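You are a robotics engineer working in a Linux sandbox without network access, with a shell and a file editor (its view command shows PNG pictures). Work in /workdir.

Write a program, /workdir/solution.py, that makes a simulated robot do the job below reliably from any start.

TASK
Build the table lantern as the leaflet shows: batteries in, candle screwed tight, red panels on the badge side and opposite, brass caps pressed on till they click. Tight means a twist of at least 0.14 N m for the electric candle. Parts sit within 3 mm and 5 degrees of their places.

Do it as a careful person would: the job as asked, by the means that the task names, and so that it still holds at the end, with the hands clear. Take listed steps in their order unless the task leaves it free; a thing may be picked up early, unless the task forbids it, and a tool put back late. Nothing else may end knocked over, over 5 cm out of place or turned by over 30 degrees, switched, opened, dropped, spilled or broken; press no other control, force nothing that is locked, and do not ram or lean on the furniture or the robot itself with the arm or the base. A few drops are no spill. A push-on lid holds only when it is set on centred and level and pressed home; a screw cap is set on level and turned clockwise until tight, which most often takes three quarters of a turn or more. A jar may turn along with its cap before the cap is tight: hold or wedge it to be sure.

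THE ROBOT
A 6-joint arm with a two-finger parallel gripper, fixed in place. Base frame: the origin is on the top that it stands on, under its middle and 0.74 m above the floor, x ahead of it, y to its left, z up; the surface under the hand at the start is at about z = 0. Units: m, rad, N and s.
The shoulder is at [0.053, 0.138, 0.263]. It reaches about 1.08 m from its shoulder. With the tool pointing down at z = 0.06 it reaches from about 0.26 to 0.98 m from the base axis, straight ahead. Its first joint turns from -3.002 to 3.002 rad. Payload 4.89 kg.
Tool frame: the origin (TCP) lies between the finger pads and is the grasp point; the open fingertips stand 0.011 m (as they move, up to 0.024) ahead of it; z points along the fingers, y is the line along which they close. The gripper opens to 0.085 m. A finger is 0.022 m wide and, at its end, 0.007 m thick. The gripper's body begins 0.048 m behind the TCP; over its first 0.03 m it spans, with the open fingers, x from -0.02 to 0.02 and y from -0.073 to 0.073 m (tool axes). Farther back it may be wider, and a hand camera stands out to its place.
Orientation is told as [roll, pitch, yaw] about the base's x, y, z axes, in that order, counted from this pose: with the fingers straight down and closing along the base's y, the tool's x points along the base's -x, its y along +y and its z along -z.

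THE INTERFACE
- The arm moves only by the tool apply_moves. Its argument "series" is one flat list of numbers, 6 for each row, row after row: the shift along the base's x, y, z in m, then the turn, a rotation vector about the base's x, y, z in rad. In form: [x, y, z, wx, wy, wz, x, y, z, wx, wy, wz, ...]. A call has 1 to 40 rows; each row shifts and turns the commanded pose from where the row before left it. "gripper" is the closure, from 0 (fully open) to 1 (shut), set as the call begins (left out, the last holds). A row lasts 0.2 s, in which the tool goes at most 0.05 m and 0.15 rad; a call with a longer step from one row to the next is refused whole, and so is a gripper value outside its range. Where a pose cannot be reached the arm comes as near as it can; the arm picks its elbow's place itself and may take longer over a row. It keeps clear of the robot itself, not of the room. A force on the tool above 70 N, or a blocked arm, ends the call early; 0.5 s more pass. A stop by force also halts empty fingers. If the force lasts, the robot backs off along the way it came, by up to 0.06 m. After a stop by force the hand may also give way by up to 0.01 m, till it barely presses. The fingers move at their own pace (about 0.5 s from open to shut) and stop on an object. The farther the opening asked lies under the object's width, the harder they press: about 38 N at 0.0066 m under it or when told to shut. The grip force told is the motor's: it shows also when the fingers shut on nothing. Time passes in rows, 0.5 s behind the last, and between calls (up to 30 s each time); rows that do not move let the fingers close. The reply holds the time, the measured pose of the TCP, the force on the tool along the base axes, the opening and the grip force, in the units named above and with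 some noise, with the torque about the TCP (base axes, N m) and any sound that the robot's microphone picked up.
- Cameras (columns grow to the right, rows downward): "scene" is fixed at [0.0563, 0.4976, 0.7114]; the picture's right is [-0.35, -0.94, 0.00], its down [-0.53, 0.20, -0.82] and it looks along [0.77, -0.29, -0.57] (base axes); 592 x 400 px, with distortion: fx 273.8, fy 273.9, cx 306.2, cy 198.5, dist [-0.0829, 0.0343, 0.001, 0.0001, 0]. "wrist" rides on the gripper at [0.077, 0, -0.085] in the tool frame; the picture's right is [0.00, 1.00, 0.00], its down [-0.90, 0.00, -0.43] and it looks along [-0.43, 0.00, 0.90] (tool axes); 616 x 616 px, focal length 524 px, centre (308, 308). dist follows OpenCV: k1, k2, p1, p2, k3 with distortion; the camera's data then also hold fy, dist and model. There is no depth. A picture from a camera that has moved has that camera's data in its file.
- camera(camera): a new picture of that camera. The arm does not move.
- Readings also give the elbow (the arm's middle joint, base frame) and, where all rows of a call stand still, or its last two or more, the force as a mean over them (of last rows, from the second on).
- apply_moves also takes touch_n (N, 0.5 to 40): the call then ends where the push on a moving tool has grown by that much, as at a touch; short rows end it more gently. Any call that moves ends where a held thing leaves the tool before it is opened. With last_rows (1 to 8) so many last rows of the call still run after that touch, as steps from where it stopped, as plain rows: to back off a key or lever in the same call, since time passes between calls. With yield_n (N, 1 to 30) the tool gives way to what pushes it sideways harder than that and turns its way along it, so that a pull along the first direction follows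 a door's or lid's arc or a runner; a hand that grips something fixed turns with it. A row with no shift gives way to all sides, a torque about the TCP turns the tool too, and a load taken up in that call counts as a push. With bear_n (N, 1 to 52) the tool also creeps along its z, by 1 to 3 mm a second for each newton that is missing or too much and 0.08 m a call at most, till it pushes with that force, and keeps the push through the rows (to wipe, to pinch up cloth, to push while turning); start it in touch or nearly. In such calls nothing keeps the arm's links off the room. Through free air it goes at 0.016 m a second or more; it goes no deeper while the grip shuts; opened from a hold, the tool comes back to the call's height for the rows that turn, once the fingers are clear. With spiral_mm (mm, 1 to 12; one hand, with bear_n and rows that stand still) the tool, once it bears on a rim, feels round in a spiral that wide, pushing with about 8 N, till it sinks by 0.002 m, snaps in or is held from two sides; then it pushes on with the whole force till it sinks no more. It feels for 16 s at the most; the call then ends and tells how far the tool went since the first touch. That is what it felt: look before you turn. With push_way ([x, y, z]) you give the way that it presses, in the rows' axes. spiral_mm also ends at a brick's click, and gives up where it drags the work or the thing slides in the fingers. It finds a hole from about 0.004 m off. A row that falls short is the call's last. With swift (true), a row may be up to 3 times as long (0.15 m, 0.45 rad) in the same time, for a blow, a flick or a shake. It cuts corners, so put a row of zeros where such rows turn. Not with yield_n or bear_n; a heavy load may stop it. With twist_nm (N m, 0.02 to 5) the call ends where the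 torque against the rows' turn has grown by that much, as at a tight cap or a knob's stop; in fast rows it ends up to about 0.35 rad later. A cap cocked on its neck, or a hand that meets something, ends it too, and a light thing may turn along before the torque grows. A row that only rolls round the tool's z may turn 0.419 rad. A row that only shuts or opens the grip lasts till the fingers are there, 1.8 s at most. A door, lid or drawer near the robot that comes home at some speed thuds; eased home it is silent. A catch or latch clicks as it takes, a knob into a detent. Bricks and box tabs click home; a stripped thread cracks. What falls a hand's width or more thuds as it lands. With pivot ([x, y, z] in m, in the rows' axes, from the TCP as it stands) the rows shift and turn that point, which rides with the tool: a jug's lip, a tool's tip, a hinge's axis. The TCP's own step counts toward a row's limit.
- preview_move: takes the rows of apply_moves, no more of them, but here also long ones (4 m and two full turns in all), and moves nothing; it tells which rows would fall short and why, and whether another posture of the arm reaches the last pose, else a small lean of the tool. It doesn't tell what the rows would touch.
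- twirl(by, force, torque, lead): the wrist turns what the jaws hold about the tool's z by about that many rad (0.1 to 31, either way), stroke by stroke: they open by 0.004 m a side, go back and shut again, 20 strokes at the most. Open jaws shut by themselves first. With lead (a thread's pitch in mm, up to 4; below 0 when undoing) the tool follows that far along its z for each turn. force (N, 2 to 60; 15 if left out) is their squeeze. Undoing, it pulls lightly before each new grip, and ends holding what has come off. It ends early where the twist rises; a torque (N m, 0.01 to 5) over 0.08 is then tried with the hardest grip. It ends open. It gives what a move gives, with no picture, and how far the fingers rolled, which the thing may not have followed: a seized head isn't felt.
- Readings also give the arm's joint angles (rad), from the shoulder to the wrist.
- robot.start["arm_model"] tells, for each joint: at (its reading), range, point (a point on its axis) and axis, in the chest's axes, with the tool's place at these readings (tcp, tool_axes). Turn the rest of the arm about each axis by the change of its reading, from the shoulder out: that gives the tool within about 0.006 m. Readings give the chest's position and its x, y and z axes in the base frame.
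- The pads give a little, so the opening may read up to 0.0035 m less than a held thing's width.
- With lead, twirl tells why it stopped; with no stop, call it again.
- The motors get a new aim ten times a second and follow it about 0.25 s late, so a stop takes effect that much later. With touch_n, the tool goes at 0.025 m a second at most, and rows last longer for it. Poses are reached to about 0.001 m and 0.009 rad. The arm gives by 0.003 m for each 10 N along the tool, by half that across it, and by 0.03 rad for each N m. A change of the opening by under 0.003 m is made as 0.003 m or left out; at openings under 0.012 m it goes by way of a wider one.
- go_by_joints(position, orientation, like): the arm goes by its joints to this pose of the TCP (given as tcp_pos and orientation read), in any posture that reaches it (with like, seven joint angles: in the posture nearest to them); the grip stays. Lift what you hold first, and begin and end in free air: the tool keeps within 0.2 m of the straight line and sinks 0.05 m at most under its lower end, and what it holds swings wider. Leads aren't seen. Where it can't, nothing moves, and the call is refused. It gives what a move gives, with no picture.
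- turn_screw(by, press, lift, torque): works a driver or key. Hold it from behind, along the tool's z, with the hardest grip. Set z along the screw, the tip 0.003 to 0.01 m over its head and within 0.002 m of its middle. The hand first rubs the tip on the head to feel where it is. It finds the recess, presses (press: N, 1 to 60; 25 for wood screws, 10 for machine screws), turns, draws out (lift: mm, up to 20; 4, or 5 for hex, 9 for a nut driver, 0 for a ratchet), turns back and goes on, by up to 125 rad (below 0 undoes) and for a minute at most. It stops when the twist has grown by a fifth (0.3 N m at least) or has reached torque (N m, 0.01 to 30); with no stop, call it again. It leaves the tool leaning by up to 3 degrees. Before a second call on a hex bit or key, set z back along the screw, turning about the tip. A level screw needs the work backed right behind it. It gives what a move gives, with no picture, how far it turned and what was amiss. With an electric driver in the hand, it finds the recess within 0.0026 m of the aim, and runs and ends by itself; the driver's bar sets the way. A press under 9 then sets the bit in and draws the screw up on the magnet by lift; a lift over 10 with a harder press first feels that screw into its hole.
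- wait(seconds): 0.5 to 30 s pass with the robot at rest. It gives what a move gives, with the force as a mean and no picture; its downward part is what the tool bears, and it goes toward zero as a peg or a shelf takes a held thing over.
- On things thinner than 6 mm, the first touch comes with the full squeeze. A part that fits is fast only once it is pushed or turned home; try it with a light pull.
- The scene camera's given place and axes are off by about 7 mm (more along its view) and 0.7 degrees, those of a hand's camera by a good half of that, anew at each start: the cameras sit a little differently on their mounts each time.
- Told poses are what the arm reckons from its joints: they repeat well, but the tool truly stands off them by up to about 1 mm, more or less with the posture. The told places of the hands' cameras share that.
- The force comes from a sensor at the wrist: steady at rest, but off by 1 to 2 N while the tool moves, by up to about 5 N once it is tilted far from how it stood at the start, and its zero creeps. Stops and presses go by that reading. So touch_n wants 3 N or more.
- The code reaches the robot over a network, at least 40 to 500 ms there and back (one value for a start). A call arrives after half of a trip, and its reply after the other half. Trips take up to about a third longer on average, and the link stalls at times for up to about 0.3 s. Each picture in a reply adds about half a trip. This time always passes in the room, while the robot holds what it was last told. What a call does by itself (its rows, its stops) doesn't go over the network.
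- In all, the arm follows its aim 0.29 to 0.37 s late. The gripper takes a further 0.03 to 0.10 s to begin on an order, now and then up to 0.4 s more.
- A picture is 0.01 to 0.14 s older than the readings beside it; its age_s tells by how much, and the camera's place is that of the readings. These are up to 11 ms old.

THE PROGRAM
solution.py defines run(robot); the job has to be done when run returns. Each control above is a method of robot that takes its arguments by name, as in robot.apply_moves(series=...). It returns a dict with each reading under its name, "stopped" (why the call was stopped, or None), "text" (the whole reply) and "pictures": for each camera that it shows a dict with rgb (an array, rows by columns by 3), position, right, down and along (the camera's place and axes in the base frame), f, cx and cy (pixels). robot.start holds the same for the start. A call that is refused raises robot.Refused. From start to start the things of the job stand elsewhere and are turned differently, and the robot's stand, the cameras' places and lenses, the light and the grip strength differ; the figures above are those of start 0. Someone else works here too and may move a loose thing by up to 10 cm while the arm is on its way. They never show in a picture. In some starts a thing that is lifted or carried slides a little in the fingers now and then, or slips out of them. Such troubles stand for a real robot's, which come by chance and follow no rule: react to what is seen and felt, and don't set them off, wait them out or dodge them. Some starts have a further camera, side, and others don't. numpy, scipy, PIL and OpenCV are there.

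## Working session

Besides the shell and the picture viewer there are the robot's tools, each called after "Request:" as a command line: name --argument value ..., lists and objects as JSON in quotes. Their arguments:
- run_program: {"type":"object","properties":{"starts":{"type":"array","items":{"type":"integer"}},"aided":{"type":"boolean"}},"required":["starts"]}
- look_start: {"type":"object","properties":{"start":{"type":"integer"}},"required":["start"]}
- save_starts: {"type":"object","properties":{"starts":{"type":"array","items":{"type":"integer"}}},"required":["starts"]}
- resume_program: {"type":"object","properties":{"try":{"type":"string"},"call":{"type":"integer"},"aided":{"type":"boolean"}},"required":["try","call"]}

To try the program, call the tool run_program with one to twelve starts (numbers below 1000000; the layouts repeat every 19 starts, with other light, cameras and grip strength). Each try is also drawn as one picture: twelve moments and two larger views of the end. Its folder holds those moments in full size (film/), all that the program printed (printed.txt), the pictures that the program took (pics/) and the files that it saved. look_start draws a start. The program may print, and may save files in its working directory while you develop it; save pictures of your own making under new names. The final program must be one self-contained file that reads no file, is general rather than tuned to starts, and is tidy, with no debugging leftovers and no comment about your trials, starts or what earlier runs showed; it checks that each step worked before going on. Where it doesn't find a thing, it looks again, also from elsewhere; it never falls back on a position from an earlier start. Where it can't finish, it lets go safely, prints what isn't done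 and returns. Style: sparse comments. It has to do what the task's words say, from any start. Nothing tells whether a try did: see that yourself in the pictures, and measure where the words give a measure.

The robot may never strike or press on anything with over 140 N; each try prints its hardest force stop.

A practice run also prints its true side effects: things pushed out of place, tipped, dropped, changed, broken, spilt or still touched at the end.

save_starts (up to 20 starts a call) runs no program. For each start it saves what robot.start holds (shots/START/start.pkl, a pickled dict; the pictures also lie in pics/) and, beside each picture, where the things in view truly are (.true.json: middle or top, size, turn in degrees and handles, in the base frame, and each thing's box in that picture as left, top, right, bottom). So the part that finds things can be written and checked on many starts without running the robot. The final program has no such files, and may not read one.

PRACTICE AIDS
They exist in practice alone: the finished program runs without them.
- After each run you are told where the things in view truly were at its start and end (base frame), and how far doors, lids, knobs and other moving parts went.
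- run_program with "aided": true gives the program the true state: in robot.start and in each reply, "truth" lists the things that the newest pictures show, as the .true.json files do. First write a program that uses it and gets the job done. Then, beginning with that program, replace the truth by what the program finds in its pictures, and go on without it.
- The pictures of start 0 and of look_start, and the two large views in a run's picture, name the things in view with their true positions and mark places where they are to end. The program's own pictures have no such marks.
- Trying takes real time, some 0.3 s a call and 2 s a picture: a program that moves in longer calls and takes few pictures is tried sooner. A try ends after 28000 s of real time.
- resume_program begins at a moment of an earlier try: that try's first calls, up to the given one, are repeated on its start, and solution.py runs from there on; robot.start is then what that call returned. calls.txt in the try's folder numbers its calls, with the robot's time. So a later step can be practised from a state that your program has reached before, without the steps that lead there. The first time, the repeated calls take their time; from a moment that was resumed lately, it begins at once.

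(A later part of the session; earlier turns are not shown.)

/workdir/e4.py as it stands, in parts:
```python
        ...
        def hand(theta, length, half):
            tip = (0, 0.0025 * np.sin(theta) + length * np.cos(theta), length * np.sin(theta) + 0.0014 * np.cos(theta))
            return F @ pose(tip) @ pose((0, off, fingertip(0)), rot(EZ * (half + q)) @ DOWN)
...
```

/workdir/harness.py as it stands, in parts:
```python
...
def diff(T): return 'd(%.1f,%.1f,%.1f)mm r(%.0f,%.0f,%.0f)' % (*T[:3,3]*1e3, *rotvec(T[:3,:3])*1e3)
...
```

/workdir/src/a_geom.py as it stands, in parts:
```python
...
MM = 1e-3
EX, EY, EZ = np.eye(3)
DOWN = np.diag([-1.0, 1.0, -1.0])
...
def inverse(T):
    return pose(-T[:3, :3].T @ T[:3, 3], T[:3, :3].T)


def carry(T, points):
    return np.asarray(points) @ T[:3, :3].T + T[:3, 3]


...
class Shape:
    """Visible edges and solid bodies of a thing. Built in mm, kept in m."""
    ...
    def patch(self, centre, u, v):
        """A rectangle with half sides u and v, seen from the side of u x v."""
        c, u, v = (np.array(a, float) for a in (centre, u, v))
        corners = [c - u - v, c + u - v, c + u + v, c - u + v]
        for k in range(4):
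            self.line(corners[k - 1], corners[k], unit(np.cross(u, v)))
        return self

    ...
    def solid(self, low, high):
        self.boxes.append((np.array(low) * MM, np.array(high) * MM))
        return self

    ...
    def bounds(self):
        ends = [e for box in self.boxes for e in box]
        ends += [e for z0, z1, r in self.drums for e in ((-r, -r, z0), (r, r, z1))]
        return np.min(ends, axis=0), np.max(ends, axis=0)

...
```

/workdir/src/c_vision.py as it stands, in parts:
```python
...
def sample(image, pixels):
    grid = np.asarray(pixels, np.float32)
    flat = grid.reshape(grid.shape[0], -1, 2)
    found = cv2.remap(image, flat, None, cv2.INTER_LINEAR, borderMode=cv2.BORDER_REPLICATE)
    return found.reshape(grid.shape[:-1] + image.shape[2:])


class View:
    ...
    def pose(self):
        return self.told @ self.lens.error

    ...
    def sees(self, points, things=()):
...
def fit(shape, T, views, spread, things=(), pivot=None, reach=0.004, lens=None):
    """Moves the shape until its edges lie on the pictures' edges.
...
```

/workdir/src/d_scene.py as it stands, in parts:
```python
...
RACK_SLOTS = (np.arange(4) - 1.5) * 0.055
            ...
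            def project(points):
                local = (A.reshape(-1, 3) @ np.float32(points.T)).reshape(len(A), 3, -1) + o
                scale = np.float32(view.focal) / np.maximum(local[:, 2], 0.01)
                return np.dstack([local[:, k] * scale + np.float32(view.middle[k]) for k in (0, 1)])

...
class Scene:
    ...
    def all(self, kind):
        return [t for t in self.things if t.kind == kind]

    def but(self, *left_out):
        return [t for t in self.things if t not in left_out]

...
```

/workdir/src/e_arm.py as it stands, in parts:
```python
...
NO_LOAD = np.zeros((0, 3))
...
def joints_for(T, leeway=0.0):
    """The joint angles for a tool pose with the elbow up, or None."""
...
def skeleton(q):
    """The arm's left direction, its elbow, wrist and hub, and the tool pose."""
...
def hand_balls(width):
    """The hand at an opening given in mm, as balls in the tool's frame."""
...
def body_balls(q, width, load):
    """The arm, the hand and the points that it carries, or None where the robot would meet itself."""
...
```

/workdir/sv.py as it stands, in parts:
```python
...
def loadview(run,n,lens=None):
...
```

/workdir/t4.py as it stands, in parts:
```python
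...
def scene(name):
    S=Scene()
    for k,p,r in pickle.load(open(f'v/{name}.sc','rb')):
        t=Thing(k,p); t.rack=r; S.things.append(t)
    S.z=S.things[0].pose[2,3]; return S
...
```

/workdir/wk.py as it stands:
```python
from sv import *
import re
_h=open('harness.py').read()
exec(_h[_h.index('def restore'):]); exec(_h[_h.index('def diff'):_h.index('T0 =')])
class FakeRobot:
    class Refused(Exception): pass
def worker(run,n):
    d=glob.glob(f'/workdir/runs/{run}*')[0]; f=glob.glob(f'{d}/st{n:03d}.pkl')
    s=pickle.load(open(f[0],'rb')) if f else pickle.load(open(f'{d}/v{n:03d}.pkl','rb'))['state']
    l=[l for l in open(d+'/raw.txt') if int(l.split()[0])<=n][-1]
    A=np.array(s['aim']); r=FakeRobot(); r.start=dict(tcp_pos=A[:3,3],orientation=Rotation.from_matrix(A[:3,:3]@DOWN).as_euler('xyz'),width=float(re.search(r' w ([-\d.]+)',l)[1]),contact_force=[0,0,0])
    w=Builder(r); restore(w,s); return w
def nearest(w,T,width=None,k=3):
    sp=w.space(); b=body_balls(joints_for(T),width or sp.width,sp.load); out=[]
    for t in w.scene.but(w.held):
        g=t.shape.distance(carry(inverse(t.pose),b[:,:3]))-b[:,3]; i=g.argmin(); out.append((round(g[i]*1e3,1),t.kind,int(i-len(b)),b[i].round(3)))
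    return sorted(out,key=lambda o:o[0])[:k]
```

```bash
cd /workdir && sed -n 1,163p src/d_scene.py; sed -n 206,430p src/d_scene.py; grep -n "def panel_shape\|def strip_shape\|def plate\|def rack\|def slotted" -A14 src/b_parts.py | head -60
```

```text
# ---------------------------------------------------------------- finding things

WORK_AREA = ((0.05, -0.85), (1.05, 0.75))
# kind of rack: what it holds and how high that stands off the table
RACKS = {"post rack": ("post", 0.005), "panel rack": ("panel", 0.004), "strip rack": ("strip", 0.004)}
RACK_SLOTS = (np.arange(4) - 1.5) * 0.055
RACK_LEAN = {"panel": 0.14, "strip": 0.24}


def bare(t):
    return (np.ptp(t, axis=-1) < 0.17) & (np.abs(t[..., 1]) < 0.6)


def brassy(t):
    return t[..., 1] - t[..., 2] > 0.75


def green(t):
    return (t[..., 1] - t[..., 0] > 0.16) & (t[..., 1] - t[..., 2] > 0.03)


def creamy(t):
    return (t[..., 1] > 0.35) & (t[..., 0] - t[..., 2] > 0.08) & (t[..., 0] - t[..., 2] < 0.6)


def reddish(t):
    return t[..., 0] - t[..., 1] > 0.85


def bluish(t):
    return t[..., 2] - t[..., 0] > 0.2


def walnut(t):
    return (t[..., 0] - t[..., 1] > np.maximum(t[..., 1] - t[..., 2] + 0.04, 0.24)) & (t[..., 1] < 0.1) & ~reddish(t)


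def tipped(quarters, height):
    return pose((0, 0, height * MM), rot(EY * quarters * PI / 2))


# the ways in which a part can be put down and gripped again, the upright one first
RESTS = {
    "battery": [pose(), tipped(1, 7.1)],
    "candle": [pose(), tipped(1, 24)],
    "cap": [pose(), tipped(1, 9)],
    "post": [pose()] + [tipped(1, 9) @ turned(EZ, k * PI / 2) for k in range(4)],
    "strip": [pose(), tipped(1, 53.5), tipped(2, 37)],
    "panel": [pose(), tipped(1, 53.5), tipped(2, 112)],
    "frame": [pose(), tipped(0.7, 65), tipped(0.7, 65) @ turned(EZ, PI / 2)],
}
# the colour that gives a round thing away, and how far up its axis it lies
CUES = {"battery": [(green, 0.017)], "cap": [(brassy, 0.009)], "candle": [(brassy, 0.08), (creamy, 0.035)]}

GLYPH = (".#..........", ".##########.", ".....####...", "....#######.", ".##########.", "..#.#######.",
         "..####..###.", "..#########.", ".##########.", ".#..#######.", ".#..#######.")


def least_score(kind):
    """The share of a thing's edges that have to show. Fewer will do where its colour gives it away."""
    return 0.41 if kind in CUES else 0.48


def marking(cue, xs, ys, zs, shows):
    """A colour, a grid of a part's points given in mm, and weights that count for or against the colour there."""
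    points = np.array(list(itertools.product(xs, ys, zs)), float)
    coloured = np.array([shows(*point) for point in points])
    return cue, points * MM, np.where(coloured, 1 / coloured.sum(), -1 / np.sum(~coloured))


def in_disc(x, _, z):
    row, column = int((76 - z) // 4), int((x + 24) // 4)
    return np.hypot(x, z - 56) < 35 and not (0 <= row < 11 and 0 <= column < 12 and GLYPH[row][column] == "#")


def in_lattice(x, _, z):
    return abs(x) < 44 and 7.5 < z < 26 and abs(z - 26 + 18.5 * abs(x % 22 - 11) / 11) > 3


# for each kind, the markings of each of its sorts; a search starts from the first marking
MARKINGS = {
    "panel": [[marking(reddish, range(-38, 39, 4), [-1], range(18, 95, 4), in_disc)],
              [marking(bluish, range(-48, 49, 8), [-1], range(4, 90, 8), lambda x, _, z: abs(x) < 44 and 9 < z < 66)]],
    "strip": [[marking(reddish, np.arange(-18, 19) * 2.75, [-1.5], (3, 10, 14.5, 19, 23.5, 31), in_lattice)]],
    "post": [[marking(brassy, (-7, 0, 7), (-7, 0, 7), range(163, 204, 5), lambda x, y, z: x == y == 0 and 171 < z < 194),
              marking(walnut, (-16, -5, 5, 16), (-16, -5, 5, 16), range(11, 170, 22), lambda x, y, _: np.hypot(x, y) < 9)]],
    "frame": [[marking(walnut, range(-80, 81, 20), range(-80, 81, 20), [6],
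                       lambda x, y, _: max(abs(x), abs(y)) == 60 or (y == 0 and abs(x) < 60))]],
}


def breed_poses(shape, markings, views, masks, table):
    """Poses of any attitude that suit a part's colours and edges, bred from random ones. The best come first."""
    chance, seeds = np.random.default_rng(len(views)), []
    maps = [[np.float32(cue(view.tints) & mask) for cue, _, _ in markings] for view, mask in zip(views, masks)]
    for view, (first, *_) in zip(views, maps):
        _, labels, stats, _ = cv2.connectedComponentsWithStats(np.uint8(first))
        pixels = np.argwhere(first * stats[labels, cv2.CC_STAT_AREA] > 20)
        if len(pixels):
            odds = stats[labels[tuple(pixels.T)], cv2.CC_STAT_AREA] ** -0.7
            seeds += [view.hit(pixel[::-1], table.z + 0.25 * chance.uniform() ** 3)
                      for pixel in chance.choice(pixels, 800, p=odds / odds.sum())]
    seeds = np.repeat([spot for spot in seeds if table.inset(spot) > -0.06], 6, axis=0)
    if not len(seeds):
        return []
    anchors, edges = markings[0][1][markings[0][2] > 0], shape.edges[::len(shape.edges) // 70]

    def merit(axes, origins, blurred):
        total = 0
        for view, images in zip(views, blurred):
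            C = view.pose
            A, o = np.float32(C[:3, :3].T @ axes), np.float32((origins - C[:3, 3]) @ C[:3, :3])[..., None]

            def project(points):
                local = (A.reshape(-1, 3) @ np.float32(points.T)).reshape(len(A), 3, -1) + o
                scale = np.float32(view.focal) / np.maximum(local[:, 2], 0.01)
                return np.dstack([local[:, k] * scale + np.float32(view.middle[k]) for k in (0, 1)])

            colour = sum(sample(image, project(points)) @ weights for image, (_, points, weights) in zip(images, markings))
            at = project(edges[:, 0])
            u, v = np.moveaxis(project(edges[:, 0] + 0.002 * edges[:, 1]) - at, -1, 0)
            a, b = np.moveaxis(sample(view.field, at), -1, 0)
            inside = np.all(np.abs(at - view.middle) < view.size / 2, axis=-1)
            total = total + colour + np.mean(inside * (a * (v * v - u * u) - 2 * b * u * v) / (u * u + v * v + 0.1), axis=1)
        return total

    axes = Rotation.from_quat(chance.normal(size=(len(seeds), 4))).as_matrix()
    origins = seeds - np.einsum("nij,nj->ni", axes, chance.choice(anchors, len(seeds)))
    for count, size in ((400, 1), (200, 0.6), (80, 0.35), (40, 0.2), (20, 0.1)):
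        blurred = [[cv2.GaussianBlur(image, (0, 0), 7 * size) * mask for image in row] for row, mask in zip(maps, masks)]
        scores = np.concatenate([merit(axes[k:k + 5000], origins[k:k + 5000], blurred) for k in range(0, len(axes), 5000)])
        axes, origins, scores = (a[np.argsort(-scores)[:count]] for a in (axes, origins, scores))
        for _ in range(int(2000 / np.sqrt(count))):
            step = size * chance.normal(size=(2, len(axes), 3)) * chance.uniform(size=(2, len(axes), 3))
            new_axes = axes @ Rotation.from_rotvec(0.4 * step[0]).as_matrix()
            new_origins = origins + 0.015 * step[1] + np.einsum("nij,nj->ni", axes - new_axes, chance.choice(anchors, len(axes)))
            new_scores = merit(new_axes, new_origins, blurred)
            won = new_scores > scores
            axes[won], origins[won], scores[won] = new_axes[won], new_origins[won], new_scores[won]
    return [pose(origins[k], axes[k]) for k in np.argsort(-scores)]


def lookalikes(kind, T):
    """The poses that are easily taken for this one."""
    if kind == "post":
        return [T @ turned(EZ, k * PI / 6) for k in range(12)]
    if kind == "frame":
        middle, turns = pose(0.006 * EZ), [turned(EX, a) @ turned(EZ, b) for a in (0, PI) for b in (0, PI / 2)]
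    else:
        middle = pose(np.mean(SHAPES[kind].bounds, axis=0))
        turns = [turned(EY, a) for a in np.arange(0, 6, PI / 2 if kind == "panel" else PI)]
    return [T @ middle @ turn @ inverse(middle) for turn in turns]


def colour_match(markings, T, views, things):
    """Near 1 where the part's colours show just where they should."""
    def share(cue, points):
        found = cue(tint_at(carry(T, points), views, things))
        return found.sum() / (len(found) + 1)
    return np.mean([share(cue, points[weights > 0]) - share(cue, points[weights < 0]) for cue, points, weights in markings])


    def find_base(self, plan, lens):
        """The base, or None. Its look from several places also gives a first idea of how the camera sits."""
        shape, fits = SHAPES["base"], []
        places = [T for z in np.arange(-0.04, 0.061, 0.02) for T in plan.matches(shape, level(0, 0, z), PI / 2, 2)]
        for T, a in itertools.product(places, (0, PI / 2)):
            lens.error = np.eye(4)
            found = fit(shape, T @ turned(EZ, a), plan.views, (0.01, 0.01, 0.02, 0, 0, 0.1), reach=0.01, lens=lens)
            fits.append((found.score * (found.count > 150), found.pose, lens.error))
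        score, T, lens.error = max(fits, key=lambda f: f[0])
        log('base', desc(T), score, 'next', max(f[0] for f in fits if apart(f[1], T)[0] > 0.08))  # DEV
        return Thing("base", T) if score > 0.7 else None

    def find_rack(self, kind, plan):
        """Adds the rack and the four parts in it."""
        shape, (part, foot) = SHAPES[kind], RACKS[kind]
        pattern = slab(*(shape.bounds[1] - shape.bounds[0]) / MM, 5, False)
        top = (foot + SHAPES[part].bounds[1][2]) / MM
        for x in RACK_SLOTS / MM:
            if part == "post":
                pattern.patch((x, 0, top - 23), 9 * EX, 9 * EY)
            for off in {"post": (), "panel": (-5, 5), "strip": (-2, 2)}[part]:
                pattern.line((x + off, -53, top), (x + off, 53, top), EZ)
        best, choice = 0.0, None
        for T in plan.matches(pattern, level(0, 0, self.z), PI, 6):
            views = showing(plan.views, T[:3, 3], shape.radius)
            found = fit(shape, T, views, ON_TABLE, self.things + rack_load(kind, T), reach=0.008)
            rack, load = Thing(kind, found.pose), rack_load(kind, found.pose)
            fits = [fit_racked(t, views, self.things + [rack] + [o for o in load if o is not t]) for t in load]
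            score = min(found.score, np.mean([f.score for f in fits]))
            if score > best and self.room_for(rack):
                best, choice = score, (rack, load, fits)
        if best > 0.33:
            rack, load, fits = choice
            for thing, found in zip(load, fits):
                thing.pose = found.pose
            self.things += [rack] + load

    def empty_slots(self, kind):
        """Parts of this kind as they would stand in the free slots of their rack."""
        return [part for rack in self.all(kind + " rack") for part in rack_load(rack.kind, rack.pose)
                if all(apart(part.pose, t.pose)[0] > 0.01 for t in self.all(kind))]

    def room_for(self, thing):
        if thing.astray:
            return all(np.linalg.norm(o.centre - thing.centre) > 0.03 for o in self.all(thing.kind))
        spokes = carry(thing.pose, thing.shape.cloud) - thing.centre
        points = np.concatenate([thing.centre + share * spokes for share in (0, 0.35, 0.7, 1)])
        return all(o.shape.distance(carry(inverse(o.pose), points)).min() + o.shape.berth > -0.004
                   and np.linalg.norm(o.centre - thing.centre) > 0.01 for o in self.but(thing))

    def find_flat(self, kind, plan):
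        """Places where the pictures show a flat-sided thing of this kind stand on the table, the best first."""
        shape, fits = SHAPES[kind], []
        for T in plan.matches(shape, level(0, 0, self.z), PI, 5):
            views = showing(plan.views, T[:3, 3], shape.radius)
            if kind == "frame":
                T = max((T, T @ turned(EZ, PI / 2)), key=lambda P: fit(FRAME_HANDLE, P, views, ON_TABLE).score)
            fits.append(fit(shape, T, views, ON_TABLE, self.things, reach=0.005))
        return sorted((f for f in fits if f.count > 40), key=lambda f: -f.support)

    def find_astray(self, kind, views):
        """Places where the pictures show a fallen flat-sided part, however it lies, the best first."""
        shape, masks, fits = SHAPES[kind], [], []
        for view in views:
            mask = np.pad(np.ones(view.size[::-1] - 2, np.uint8), 1)
            for thing in self.all(kind):
                pixels = view.project(carry(thing.pose, thing.shape.cloud))
                if np.abs(pixels).max() < 5000:
                    cv2.fillConvexPoly(mask, cv2.convexHull(np.int32(pixels)), 0)
            masks.append(mask > 0)
        for markings in MARKINGS[kind]:
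            guesses = []
            for T in breed_poses(shape, markings, views, masks, self.table):
                if len(guesses) < 3 and not any(near(T, P, 0.005, 0.1) for P in guesses):
                    guesses.append(T)
            for T in [P for guess in guesses for P in lookalikes(kind, guess)]:
                found = fit(shape, T, views, ANY_WAY, self.things)
                match = colour_match(markings, found.pose, views, self.things)
                found.match = match  # DEV
                if found.support > 2.5 and match > 0.28:
                    fits.append((found.score + match, found))
        return [found for _, found in sorted(fits, key=lambda pair: -pair[0])]

    def find_leaflet(self, plan):
        """Adds or replaces the leaflet if it shows."""
        shape, others, fits = SHAPES["leaflet"], self.but(*self.all("leaflet")), []
        for T in plan.matches(shape, level(0, 0, self.z), 2 * PI, 16):
            found = fit(shape, T, plan.views, (0.02, 0.02, 0.005, 0, 0, 0.2), others, reach=0.02)
            ahead = found.pose[0, 3] > 0.25
            if ahead and found.count > 120 and found.score > 0.25 and is_paper(found.pose, plan.views):
                fits.append(found)
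        log('leaflet', [(desc(f.pose), round(f.score, 2), f.count) for f in sorted(fits, key=lambda f: -f.score)[:3]])  # DEV
        if fits:
            T = max(fits, key=lambda f: f.score ** 2 * f.count).pose
            self.things = others + [Thing("leaflet", level(*T[:2, 3], self.z, heading(T[:3, 0])))]

    def surfaces(self, view, pixel, height):
        """Where a pixel's ray is at this height over the table, and over any low top that it meets."""
        yield view.hit(pixel, self.z + height)
        for thing in self.things:
            if thing.kind in (*RACKS, "base", "holder"):
                spot = view.hit(pixel, self.z + thing.shape.boxes[0][1][2] + height)
                if thing.shape.distance(carry(inverse(thing.pose), [spot - (height + 0.001) * EZ]))[0] < 0:
                    yield spot

    def colour_spots(self, kind, views):
        """Each patch of a round thing's colour: its place, and a pose of the thing with the patch at the origin."""
        for (cue, along), rest in itertools.product(CUES[kind], RESTS[kind]):
            anchor, spots = carry(rest, along * EZ), []
            least, most = (0.035, 0.075) if cue is creamy else (0.004, 0.03)
            for view in views:
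                _, _, stats, middles = cv2.connectedComponentsWithStats(cue(view.tints).astype(np.uint8))
                for area, pixel in zip(stats[1:, cv2.CC_STAT_AREA], middles[1:]):
                    for spot in self.surfaces(view, pixel, anchor[2]) if area > 12 else ():
                        size = np.sqrt(area) * np.linalg.norm(spot - view.pose[:3, 3]) / view.focal
                        if (least < size < most and spot[0] > 0.1 and np.hypot(*spot[:2]) < 1.1
                                and all(np.linalg.norm(spot - s) > 0.005 for s in spots)
                                and view.sees(spot[None], self.things)[0]):
                            spots.append(spot)
                            yield spot, pose(-anchor) @ rest

    def find_round(self, kind, views):
        """Places where the pictures show a round thing of this kind, the best first."""
        shape, fits = SHAPES[kind], []
        for spot, rest in self.colour_spots(kind, views):
            best = showing(views, spot, 0)[:4]
            yaws = [0] if rest[2, 2] > 0.9 else np.arange(0, 2 * PI, min(PI / 8, 0.012 / shape.radius))
            for T in likeliest(shape, [level(*spot, yaw) @ rest for yaw in yaws], best, self.things, 0.006, 0.0015)[:3]:
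                fits.append(fit(shape, T, best, ON_TABLE, self.things, reach=0.1 * shape.radius))
        return sorted((f for f in fits if f.count > 25), key=lambda f: -f.score)

    def add_found(self, kind, fits, wanted, astray=False):
        added = []
        for found in fits:
            thing = Thing(kind, found.pose)
            thing.astray = astray
            if found.score > least_score(kind) and len(self.all(kind)) < wanted and self.room_for(thing):
                self.things.append(thing)
                added.append(thing)
        return added


def rack_load(kind, T):
    part, foot = RACKS[kind]
    return [Thing(part, T @ level(x, 0, foot, PI / 2)) for x in RACK_SLOTS]


def fit_racked(thing, views, others):
    """How a part stands in the slot in whose middle it was put."""
    if thing.kind == "post":
        turns, spread = [turned(EZ, k * PI / 2) for k in range(4)], (0.001, 0.001, 0.0005, 0.008, 0.008, 0.02)
    else:
        turns = [turned(EX, a) for a in np.linspace(-1, 1, 25) * RACK_LEAN[thing.kind]]
        spread = (0.002, 0.001, 0.0005, 0.02, 0.002, 0.01)
    T = likeliest(thing.shape, [thing.pose @ turn for turn in turns], views, others, 0.001, 0.001)[0]
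    return fit(thing.shape, T, views, spread, others, T, 0.003 if thing.kind == "post" else 0.002)


def showing(views, point, radius):
    """The views that have this ball in their field, the nearest first."""
    def depth(view):
        return np.linalg.norm(point - view.pose[:3, 3])

    def inside(view):
        if not radius:
            return view.sees(point[None])[0]
        return np.all(np.abs(view.project(point) - view.middle) < view.size / 2 + radius * view.focal / depth(view))
    return sorted(filter(inside, views), key=depth)


def table_colour(views):
    """The middling colour of the cooler parts of the pictures, most of which are table."""
    logs = np.concatenate([view.logs[:view.size[1] // 2:8, ::8].reshape(-1, 3) for view in views])
    warmth = logs[:, 0] - logs[:, 2]
    return np.median(logs[warmth < np.percentile(warmth, 5) + 0.2], axis=0)


def is_paper(T, views):
    across, up = np.meshgrid(np.linspace(-0.2, 0.2, 12), np.linspace(0.03, 0.97, 8))
    t = tint_at(carry(T, np.c_[across.ravel(), 0.149 * up.ravel(), 0.005 + 0.259 * up.ravel()]), views, ())
    return len(t) > 30 and np.mean((t[:, 1] > -0.65) & (np.abs(t[:, 0] - t[:, 2] - 0.47) < 0.28)) > 0.5


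def is_red(T, views, things):
    """Whether a panel's print is red rather than blue, or None if too little of it shows."""
    x, z = (grid.ravel() for grid in np.meshgrid(np.linspace(-0.04, 0.04, 9), np.linspace(0.02, 0.095, 9)))
    tints = [np.zeros((0, 3))]
    for view in views:
        facing = unit(carry(inverse(T), view.pose[:3, 3]))[1]
        if abs(facing) > 0.2:
            tints.append(tint_at(carry(T, np.c_[x, 0 * x + 0.004 * np.sign(facing), z]), [view], things))
    t = np.concatenate(tints)
    share = np.mean(t[:, 0] - t[:, 1] > 0.7) - np.mean(t[:, 0] - t[:, 2] < -0.1) if len(t) > 25 else 0.0
    return bool(share > 0) if abs(share) > 0.08 else None


def facing_badge(T, views, things):
    """The base's pose, turned by quarters so that its red badge lies toward -y, or None if no badge shows."""
    badge = np.c_[np.linspace(-0.012, 0.012, 9), np.full(9, -0.0772), np.full(9, 0.029)]

    def glow(P):
        t = tint_at(carry(P, badge), views, [*things, Thing("base", P)])
        return np.percentile(2 * t[:, 0] - 1.5 * t[:, 1], 75) if len(t) else -np.inf
    best = max((T @ turned(EZ, k * PI / 2) for k in range(4)), key=glow)
    return best if glow(best) > 0.6 else None


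def grooved(T, face, views, things):
    """1 where the views show a dark groove along this face of a post, -1 where they show none, else 0."""
    line = np.linspace(0.04, 0.165, 16)[:, None] * EZ + 0.009 * face
    lanes, darkness = [carry(T, line + off * np.cross(EZ, face)) for off in (-0.006, 0, 0.006)], []
    for view in views:
        seen = view.sees(lanes[0], things) & view.sees(lanes[2], things)
        if seen.sum() > 3 and unit(carry(inverse(T), view.pose[:3, 3]) - 0.12 * EZ) @ face > 0.2:
            left, middle, right = (sample(view.logs, view.project(lane[seen]))[:, 0] for lane in lanes)
            darkness.append(np.median(np.minimum(left, right) - middle))
    return np.sign(max(darkness, default=0.25) - 0.25)


def facing_grooves(T, views, things, both):
    """A post's pose, turned by quarters to suit its grooves, or None if in doubt or if not both show as asked."""
    seen = np.array([grooved(T, face, views, things) for face in (EX, EY, -EX, -EY)])
    turns = [k for k in range(4) if np.all(seen * np.roll((1, 1, -1, -1), k) >= 0)]
    return T @ turned(EZ, turns[0] * PI / 2) if len(turns) == 1 and np.sum(seen > 0) > both else None
```

```bash
cd /workdir && grep -m1 "^\[358.*TAKE" runs/043_start129/log.txt; grep -h "out of reach" runs/0[234]*/raw.txt | grep -o "(row [0-9]*: [^;]*" | cut -d: -f2 | sort | uniq -c; python3 - <<'E'
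from wk import *
T=pose(np.array([500.1,51.,104.5])*MM,Rotation.from_euler('xyz',[-0.864,0.002,1.532]).as_matrix()@DOWN); q=joints_for(T); print(q)
left,elbow,wrist,hub,T=skeleton(q); print(elbow,wrist,hub)
b=body_balls(q,.033,NO_LOAD); n=len(hand_balls(33)); hand,limbs,rest=b[:n],b[n:n+38],b[n+38:]
d=cdist(hand[:,:3],limbs[:,:3])-hand[:,3:]-limbs[:,3]; print(d.min(),np.unravel_index(d.argmin(),d.shape),hand_balls(33)[np.unravel_index(d.argmin(),d.shape)[0]])
d=cdist(rest[2:,:3],limbs[:,:3])-rest[2:,3:]-limbs[:,3]; print(d[:,:21].min(1).round(3))
E
grep -n "class Thing" -A32 src/*.py | cut -d- -f3-; grep -n "rack" src/b_parts.py
```

```text
[358 1288s] TAKE panel (661.8,7.8,48.3) yaw 178.1 tilt 89.8 3.71 [-0.27  0.96  2.54  4.35  1.39 -1.73]
      2  joint 3 at its end (1 is at the shoulder)
     15  the arm would meet the robot's body
[-0.3108  0.8429  2.7123  4.4008  1.3664 -1.7514]
[ 0.3621 -0.097   0.5458] [ 0.2121 -0.0489  0.1868] [0.3162 0.0585 0.2617]
0.09856524205167895 (np.int64(267), np.int64(34)) [ 0.     0.    -0.15   0.042]
[0.035 0.035 0.043 0.052 0.046 0.051 0.047 0.042 0.037 0.018 0.061 0.105]
src/b_parts.py:105:class Thing:
    def __init__(self, kind, place):
        self.kind, self.shape, self.pose = kind, SHAPES[kind], place
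        self.seat = None
        self.red = self.secured = self.astray = False

    @property
    def way_up(self):
        return self.pose[:3, 2] if self.upright else EZ

    @property
    def centre(self):
        return carry(self.pose, np.mean(self.shape.bounds, axis=0))

    @property
    def upright(self):
        return self.pose[2, 2] > 0.9


def fingertip(width):
    """How far the fingertips stand ahead of the TCP at this opening."""
    return np.sqrt(0.057 ** 2 - (width / 2 - 0.0061) ** 2) - 0.0327


@functools.cache
def hand_shape(width):
    """What the fingers hide from the camera at an opening given in mm."""
    s, tip = Shape(), fingertip(width * MM) / MM
    for side in (-1, 1):
        for x, inner, outer, back, front in ((11, 1, 7, 38, 0), (12, 3, 14, 45, 7), (19, 1, 32, 90, 40)):
            y = sorted((side * (width / 2 + inner), side * (width / 2 + outer)))
            s.solid((-x, y[0], tip - back), (x, y[1], tip - front))
    return s
80:    "post rack": slab(210, 40, 26, 5, False), "panel rack": slab(210, 128, 18, 5, False),
81:    "strip rack": slab(210, 128, 14, 5, False), "holder": slab(80, 32, 16, 4, False),
```

```bash
cd /workdir && sed -n 1,30p src/b_parts.py; sed -n 76,92p src/b_parts.py; sed -n '/^class Shape/,/^class Assembly/p' src/a_geom.py | grep -A3 "def patch\|def line\|def box" ; grep -n "^def fit" -A8 src/c_vision.py; grep -n "^def likeliest" -A4 src/c_vision.py; ls runs/043_start127/v4[12]*.pkl; python3 sv.py 043_start127 423 426
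```

```text
CORNERS = ((-1, -1), (1, -1), (1, 1), (-1, 1))


def base_shape():
    s = Shape(3.5).patch((0, 0, 35), 75 * EX, 75 * EY).solid((-75, -75, 0), (75, 75, 35))
    s.solid((-78, -78, 0), (78, 78, 10)).circle((0, 0, 55), 19.65).drum(35, 55, 19.5)
    for a, b in CORNERS:
        s.patch((58 * a, 58 * b, 35), 6.05 * EX, 6.05 * EY)
    for a in (-1, 1):
        s.patch((8.35 * a, 0, 55), 7.27 * EX, 7.27 * EY)
    return s


def frame_shape():
    s = Shape().solid((-48, -7, 39), (48, 7, 51)).solid((-47, -6, 0), (47, 6, 12))
    s.patch((0, 0, 12), 73 * EX, 73 * EY).patch((0, 0, 0), 73 * EY, 73 * EX)
    for a in (-1, 1):
        s.patch((0, 26.5 * a, 12), 47 * EX, 20.5 * EY).patch((0, 26.5 * a, 0), 20.5 * EY, 47 * EX)
        s.solid((42 * a - 5, -6, 12), (42 * a + 5, 6, 40))
        s.solid((60 * a - 13, -73, 0), (60 * a + 13, 73, 12)).solid((-73, 60 * a - 13, 0), (73, 60 * a + 13, 12))
    for a, b in CORNERS:
        s.circle((58 * a, 58 * b, 12), 4.5)
    return s


def post_shape():
    """The grooves open toward +x and +y."""
    s = Shape(2.5).lathe([(171, 3.9), (191.8, 3.9), (194, 1.9)]).circle((0, 0, 194), 1.9)
SHAPES = {
    "base": base_shape(), "frame": frame_shape(), "post": post_shape(), "candle": candle_shape(),
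    "cap": cap_shape(), "battery": battery_shape(), "leaflet": leaflet_shape(),
    "panel": slab(107, 5, 112), "strip": slab(107, 5, 37, 3),
    "post rack": slab(210, 40, 26, 5, False), "panel rack": slab(210, 128, 18, 5, False),
    "strip rack": slab(210, 128, 14, 5, False), "holder": slab(80, 32, 16, 4, False),
}
FRAME_HANDLE = Shape(2).block((-47.4, -6.4, 39.6), (47.4, 6.4, 50.4))


class Assembly(Shape):
    """Shapes at their seats, as one."""

    def __init__(self, members):
        super().__init__()
        self.members = [(shape, seat, inverse(seat)) for shape, seat in members]
        self.bounds = members[0][0].bounds
    def line(self, a, b, face, other=None):
        a, b = np.array(a, float), np.array(b, float)
        t = self._marks(np.linalg.norm(b - a), self.least)[:, None]
        self._add(a + (b - a) * t, unit(b - a), face, face if other is None else other)
--
    def patch(self, centre, u, v):
        """A rectangle with half sides u and v, seen from the side of u x v."""
        c, u, v = (np.array(a, float) for a in (centre, u, v))
        corners = [c - u - v, c + u - v, c + u + v, c - u + v]
170:def fit(shape, T, views, spread, things=(), pivot=None, reach=0.004, lens=None):
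171-    """Moves the shape until its edges lie on the pictures' edges.
172-
173-    spread is the expected error along and about the axes of the pivot pose.
174-    With a lens, the camera's mounting error is solved for as well.
175-    """
176-    if pivot is None:
177-        pivot = pose(carry(T, np.mean(shape.bounds, axis=0)))
178-    spread = np.r_[spread, [0.005] * 3 + [0.01] * 3] if lens else np.array(spread, float)
135:def likeliest(shape, poses, views, things, span=0.0, step=0.002, axes=(EX, EY)):
136-    """The poses, each shifted to suit the pictures, the best first."""
137-    marks = np.arange(-round(span / step), round(span / step) + 1) * step
138-    shifts = np.array(list(itertools.product(marks, repeat=len(axes)))) @ np.array(axes)
139-    scores = [likeness(shape, T, views, things, shifts) for T in poses]
runs/043_start127/v412.pkl
runs/043_start127/v421.pkl
runs/043_start127/v423.pkl
runs/043_start127/v426.pkl
```

View /workdir/v/a.png

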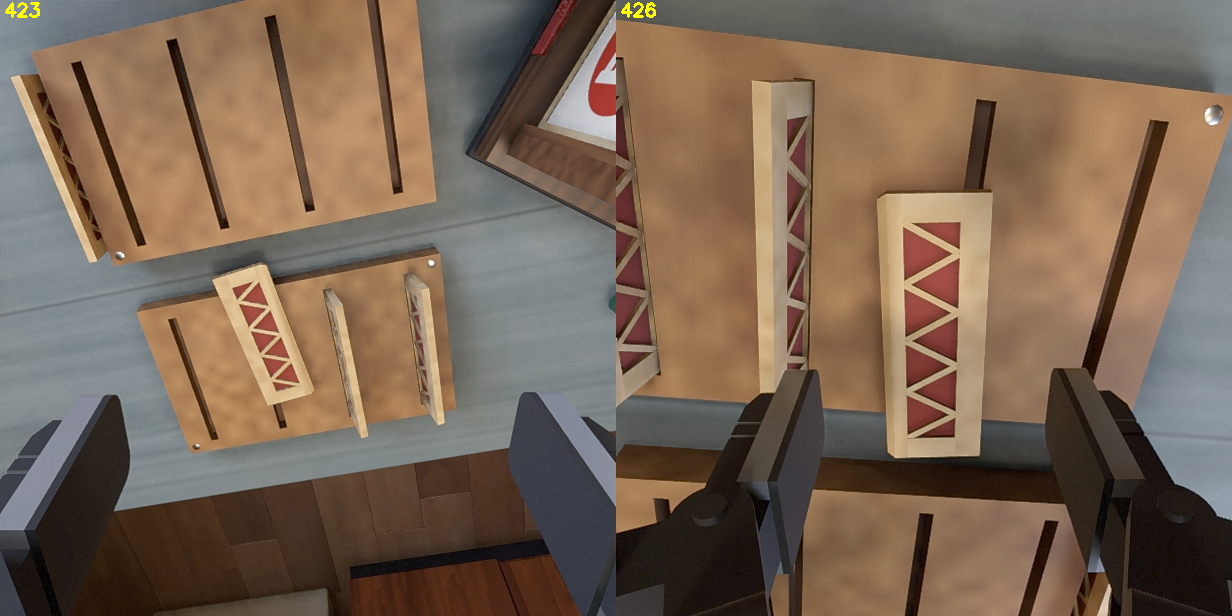

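```bash
cd /workdir && cat > t52.py <<'E'
from wk import *
run='043_start127'
for n in (423,426):
    w=worker(run,n); v=loadview(run,n)
    for kind in ('panel rack','strip rack'):
        rack=w.scene.all(kind)[0]; h=rack.shape.bounds[1][2]/MM
        s=Shape(3).patch((0,0,h),105*EX,64*EY).solid((-105,-64,0),(105,64,h))
        for x in RACK_SLOTS/MM: s.patch((x,0,h),3.2*EX,54.5*EY)
        f=fit(s,rack.pose,[v],(0.002, 0.002, 0.0002, 0, 0, 0.01),w.scene.but(rack),reach=.003)
        print(n,kind,diff(inverse(rack.pose)@f.pose),round(f.score,2),f.count)
        for x in RACK_SLOTS:
            out=[]
            for o,d,L in (((x,0.03,h*MM),EX,.008),((x,0,h*MM),EY,.061)):
                t=np.arange(-L,L,.0001); p=carry(f.pose,np.array(o)+t[:,None]*d)
                if not v.sees(p).all(): continue
                g=np.exp(sample(v.logs,v.project(p))[:,0]); dark=t[g<(g.min()+np.median(np.r_[g[:15],g[-15:]]))/2]
                if len(dark): out.append((round(dark.min()*1e3,1),round(dark.max()*1e3,1)))
            print('  ',np.array(out).tolist())
E
python3 t52.py; sed -n '/^def slab/,/^$/p' src/b_parts.py; sed -n '/^class Shape/,/def _add/p' src/a_geom.py
```

```text
423 panel rack d(0.6,0.2,1.0)mm r(0,0,-2) 0.89 488
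   [[-3.2, 2.6], [-54.2, 54.5]]
   [[-3.1, 2.8], [-54.1, 54.6]]
   [[-3.1, 3.0]]
   [[-2.7, 3.2]]
423 strip rack d(0.1,0.1,0.0)mm r(0,0,-0) 0.85 338
   [[-2.9, 2.6], [-54.3, 54.0]]
   [[-3.6, 3.2], [-54.1, -32.0]]
   [[-3.9, 0.4], [-51.0, 55.4]]
   [[-3.5, 2.8], [-52.8, 54.9]]
426 panel rack d(-0.2,2.0,0.3)mm r(0,0,-2) 0.76 153
   []
   []
   []
   []
426 strip rack d(-0.2,0.1,0.1)mm r(0,0,-0) 0.94 199
   []
   [[-2.6, 7.9], [-54.4, 58.0]]
   [[-3.3, 3.9]]
   [[-1.3, 7.4]]
def slab(length, width, height, spacing=4.0, foot=True):
    return Shape(spacing, least=9 if foot else 2).block((-length / 2, -width / 2, 0), (length / 2, width / 2, height), foot)

class Shape:
    """Visible edges and solid bodies of a thing. Built in mm, kept in m."""

    def __init__(self, spacing=4.0, berth=0.0, least=2):
        self.spacing, self.least = spacing, least
        self.berth = berth * MM
        self.edges = np.zeros((0, 4, 3))
        self.rings = np.zeros((0, 3))
        self.boxes = []
        self.drums = []

    def _add(self, points, tangents, face, other):
```

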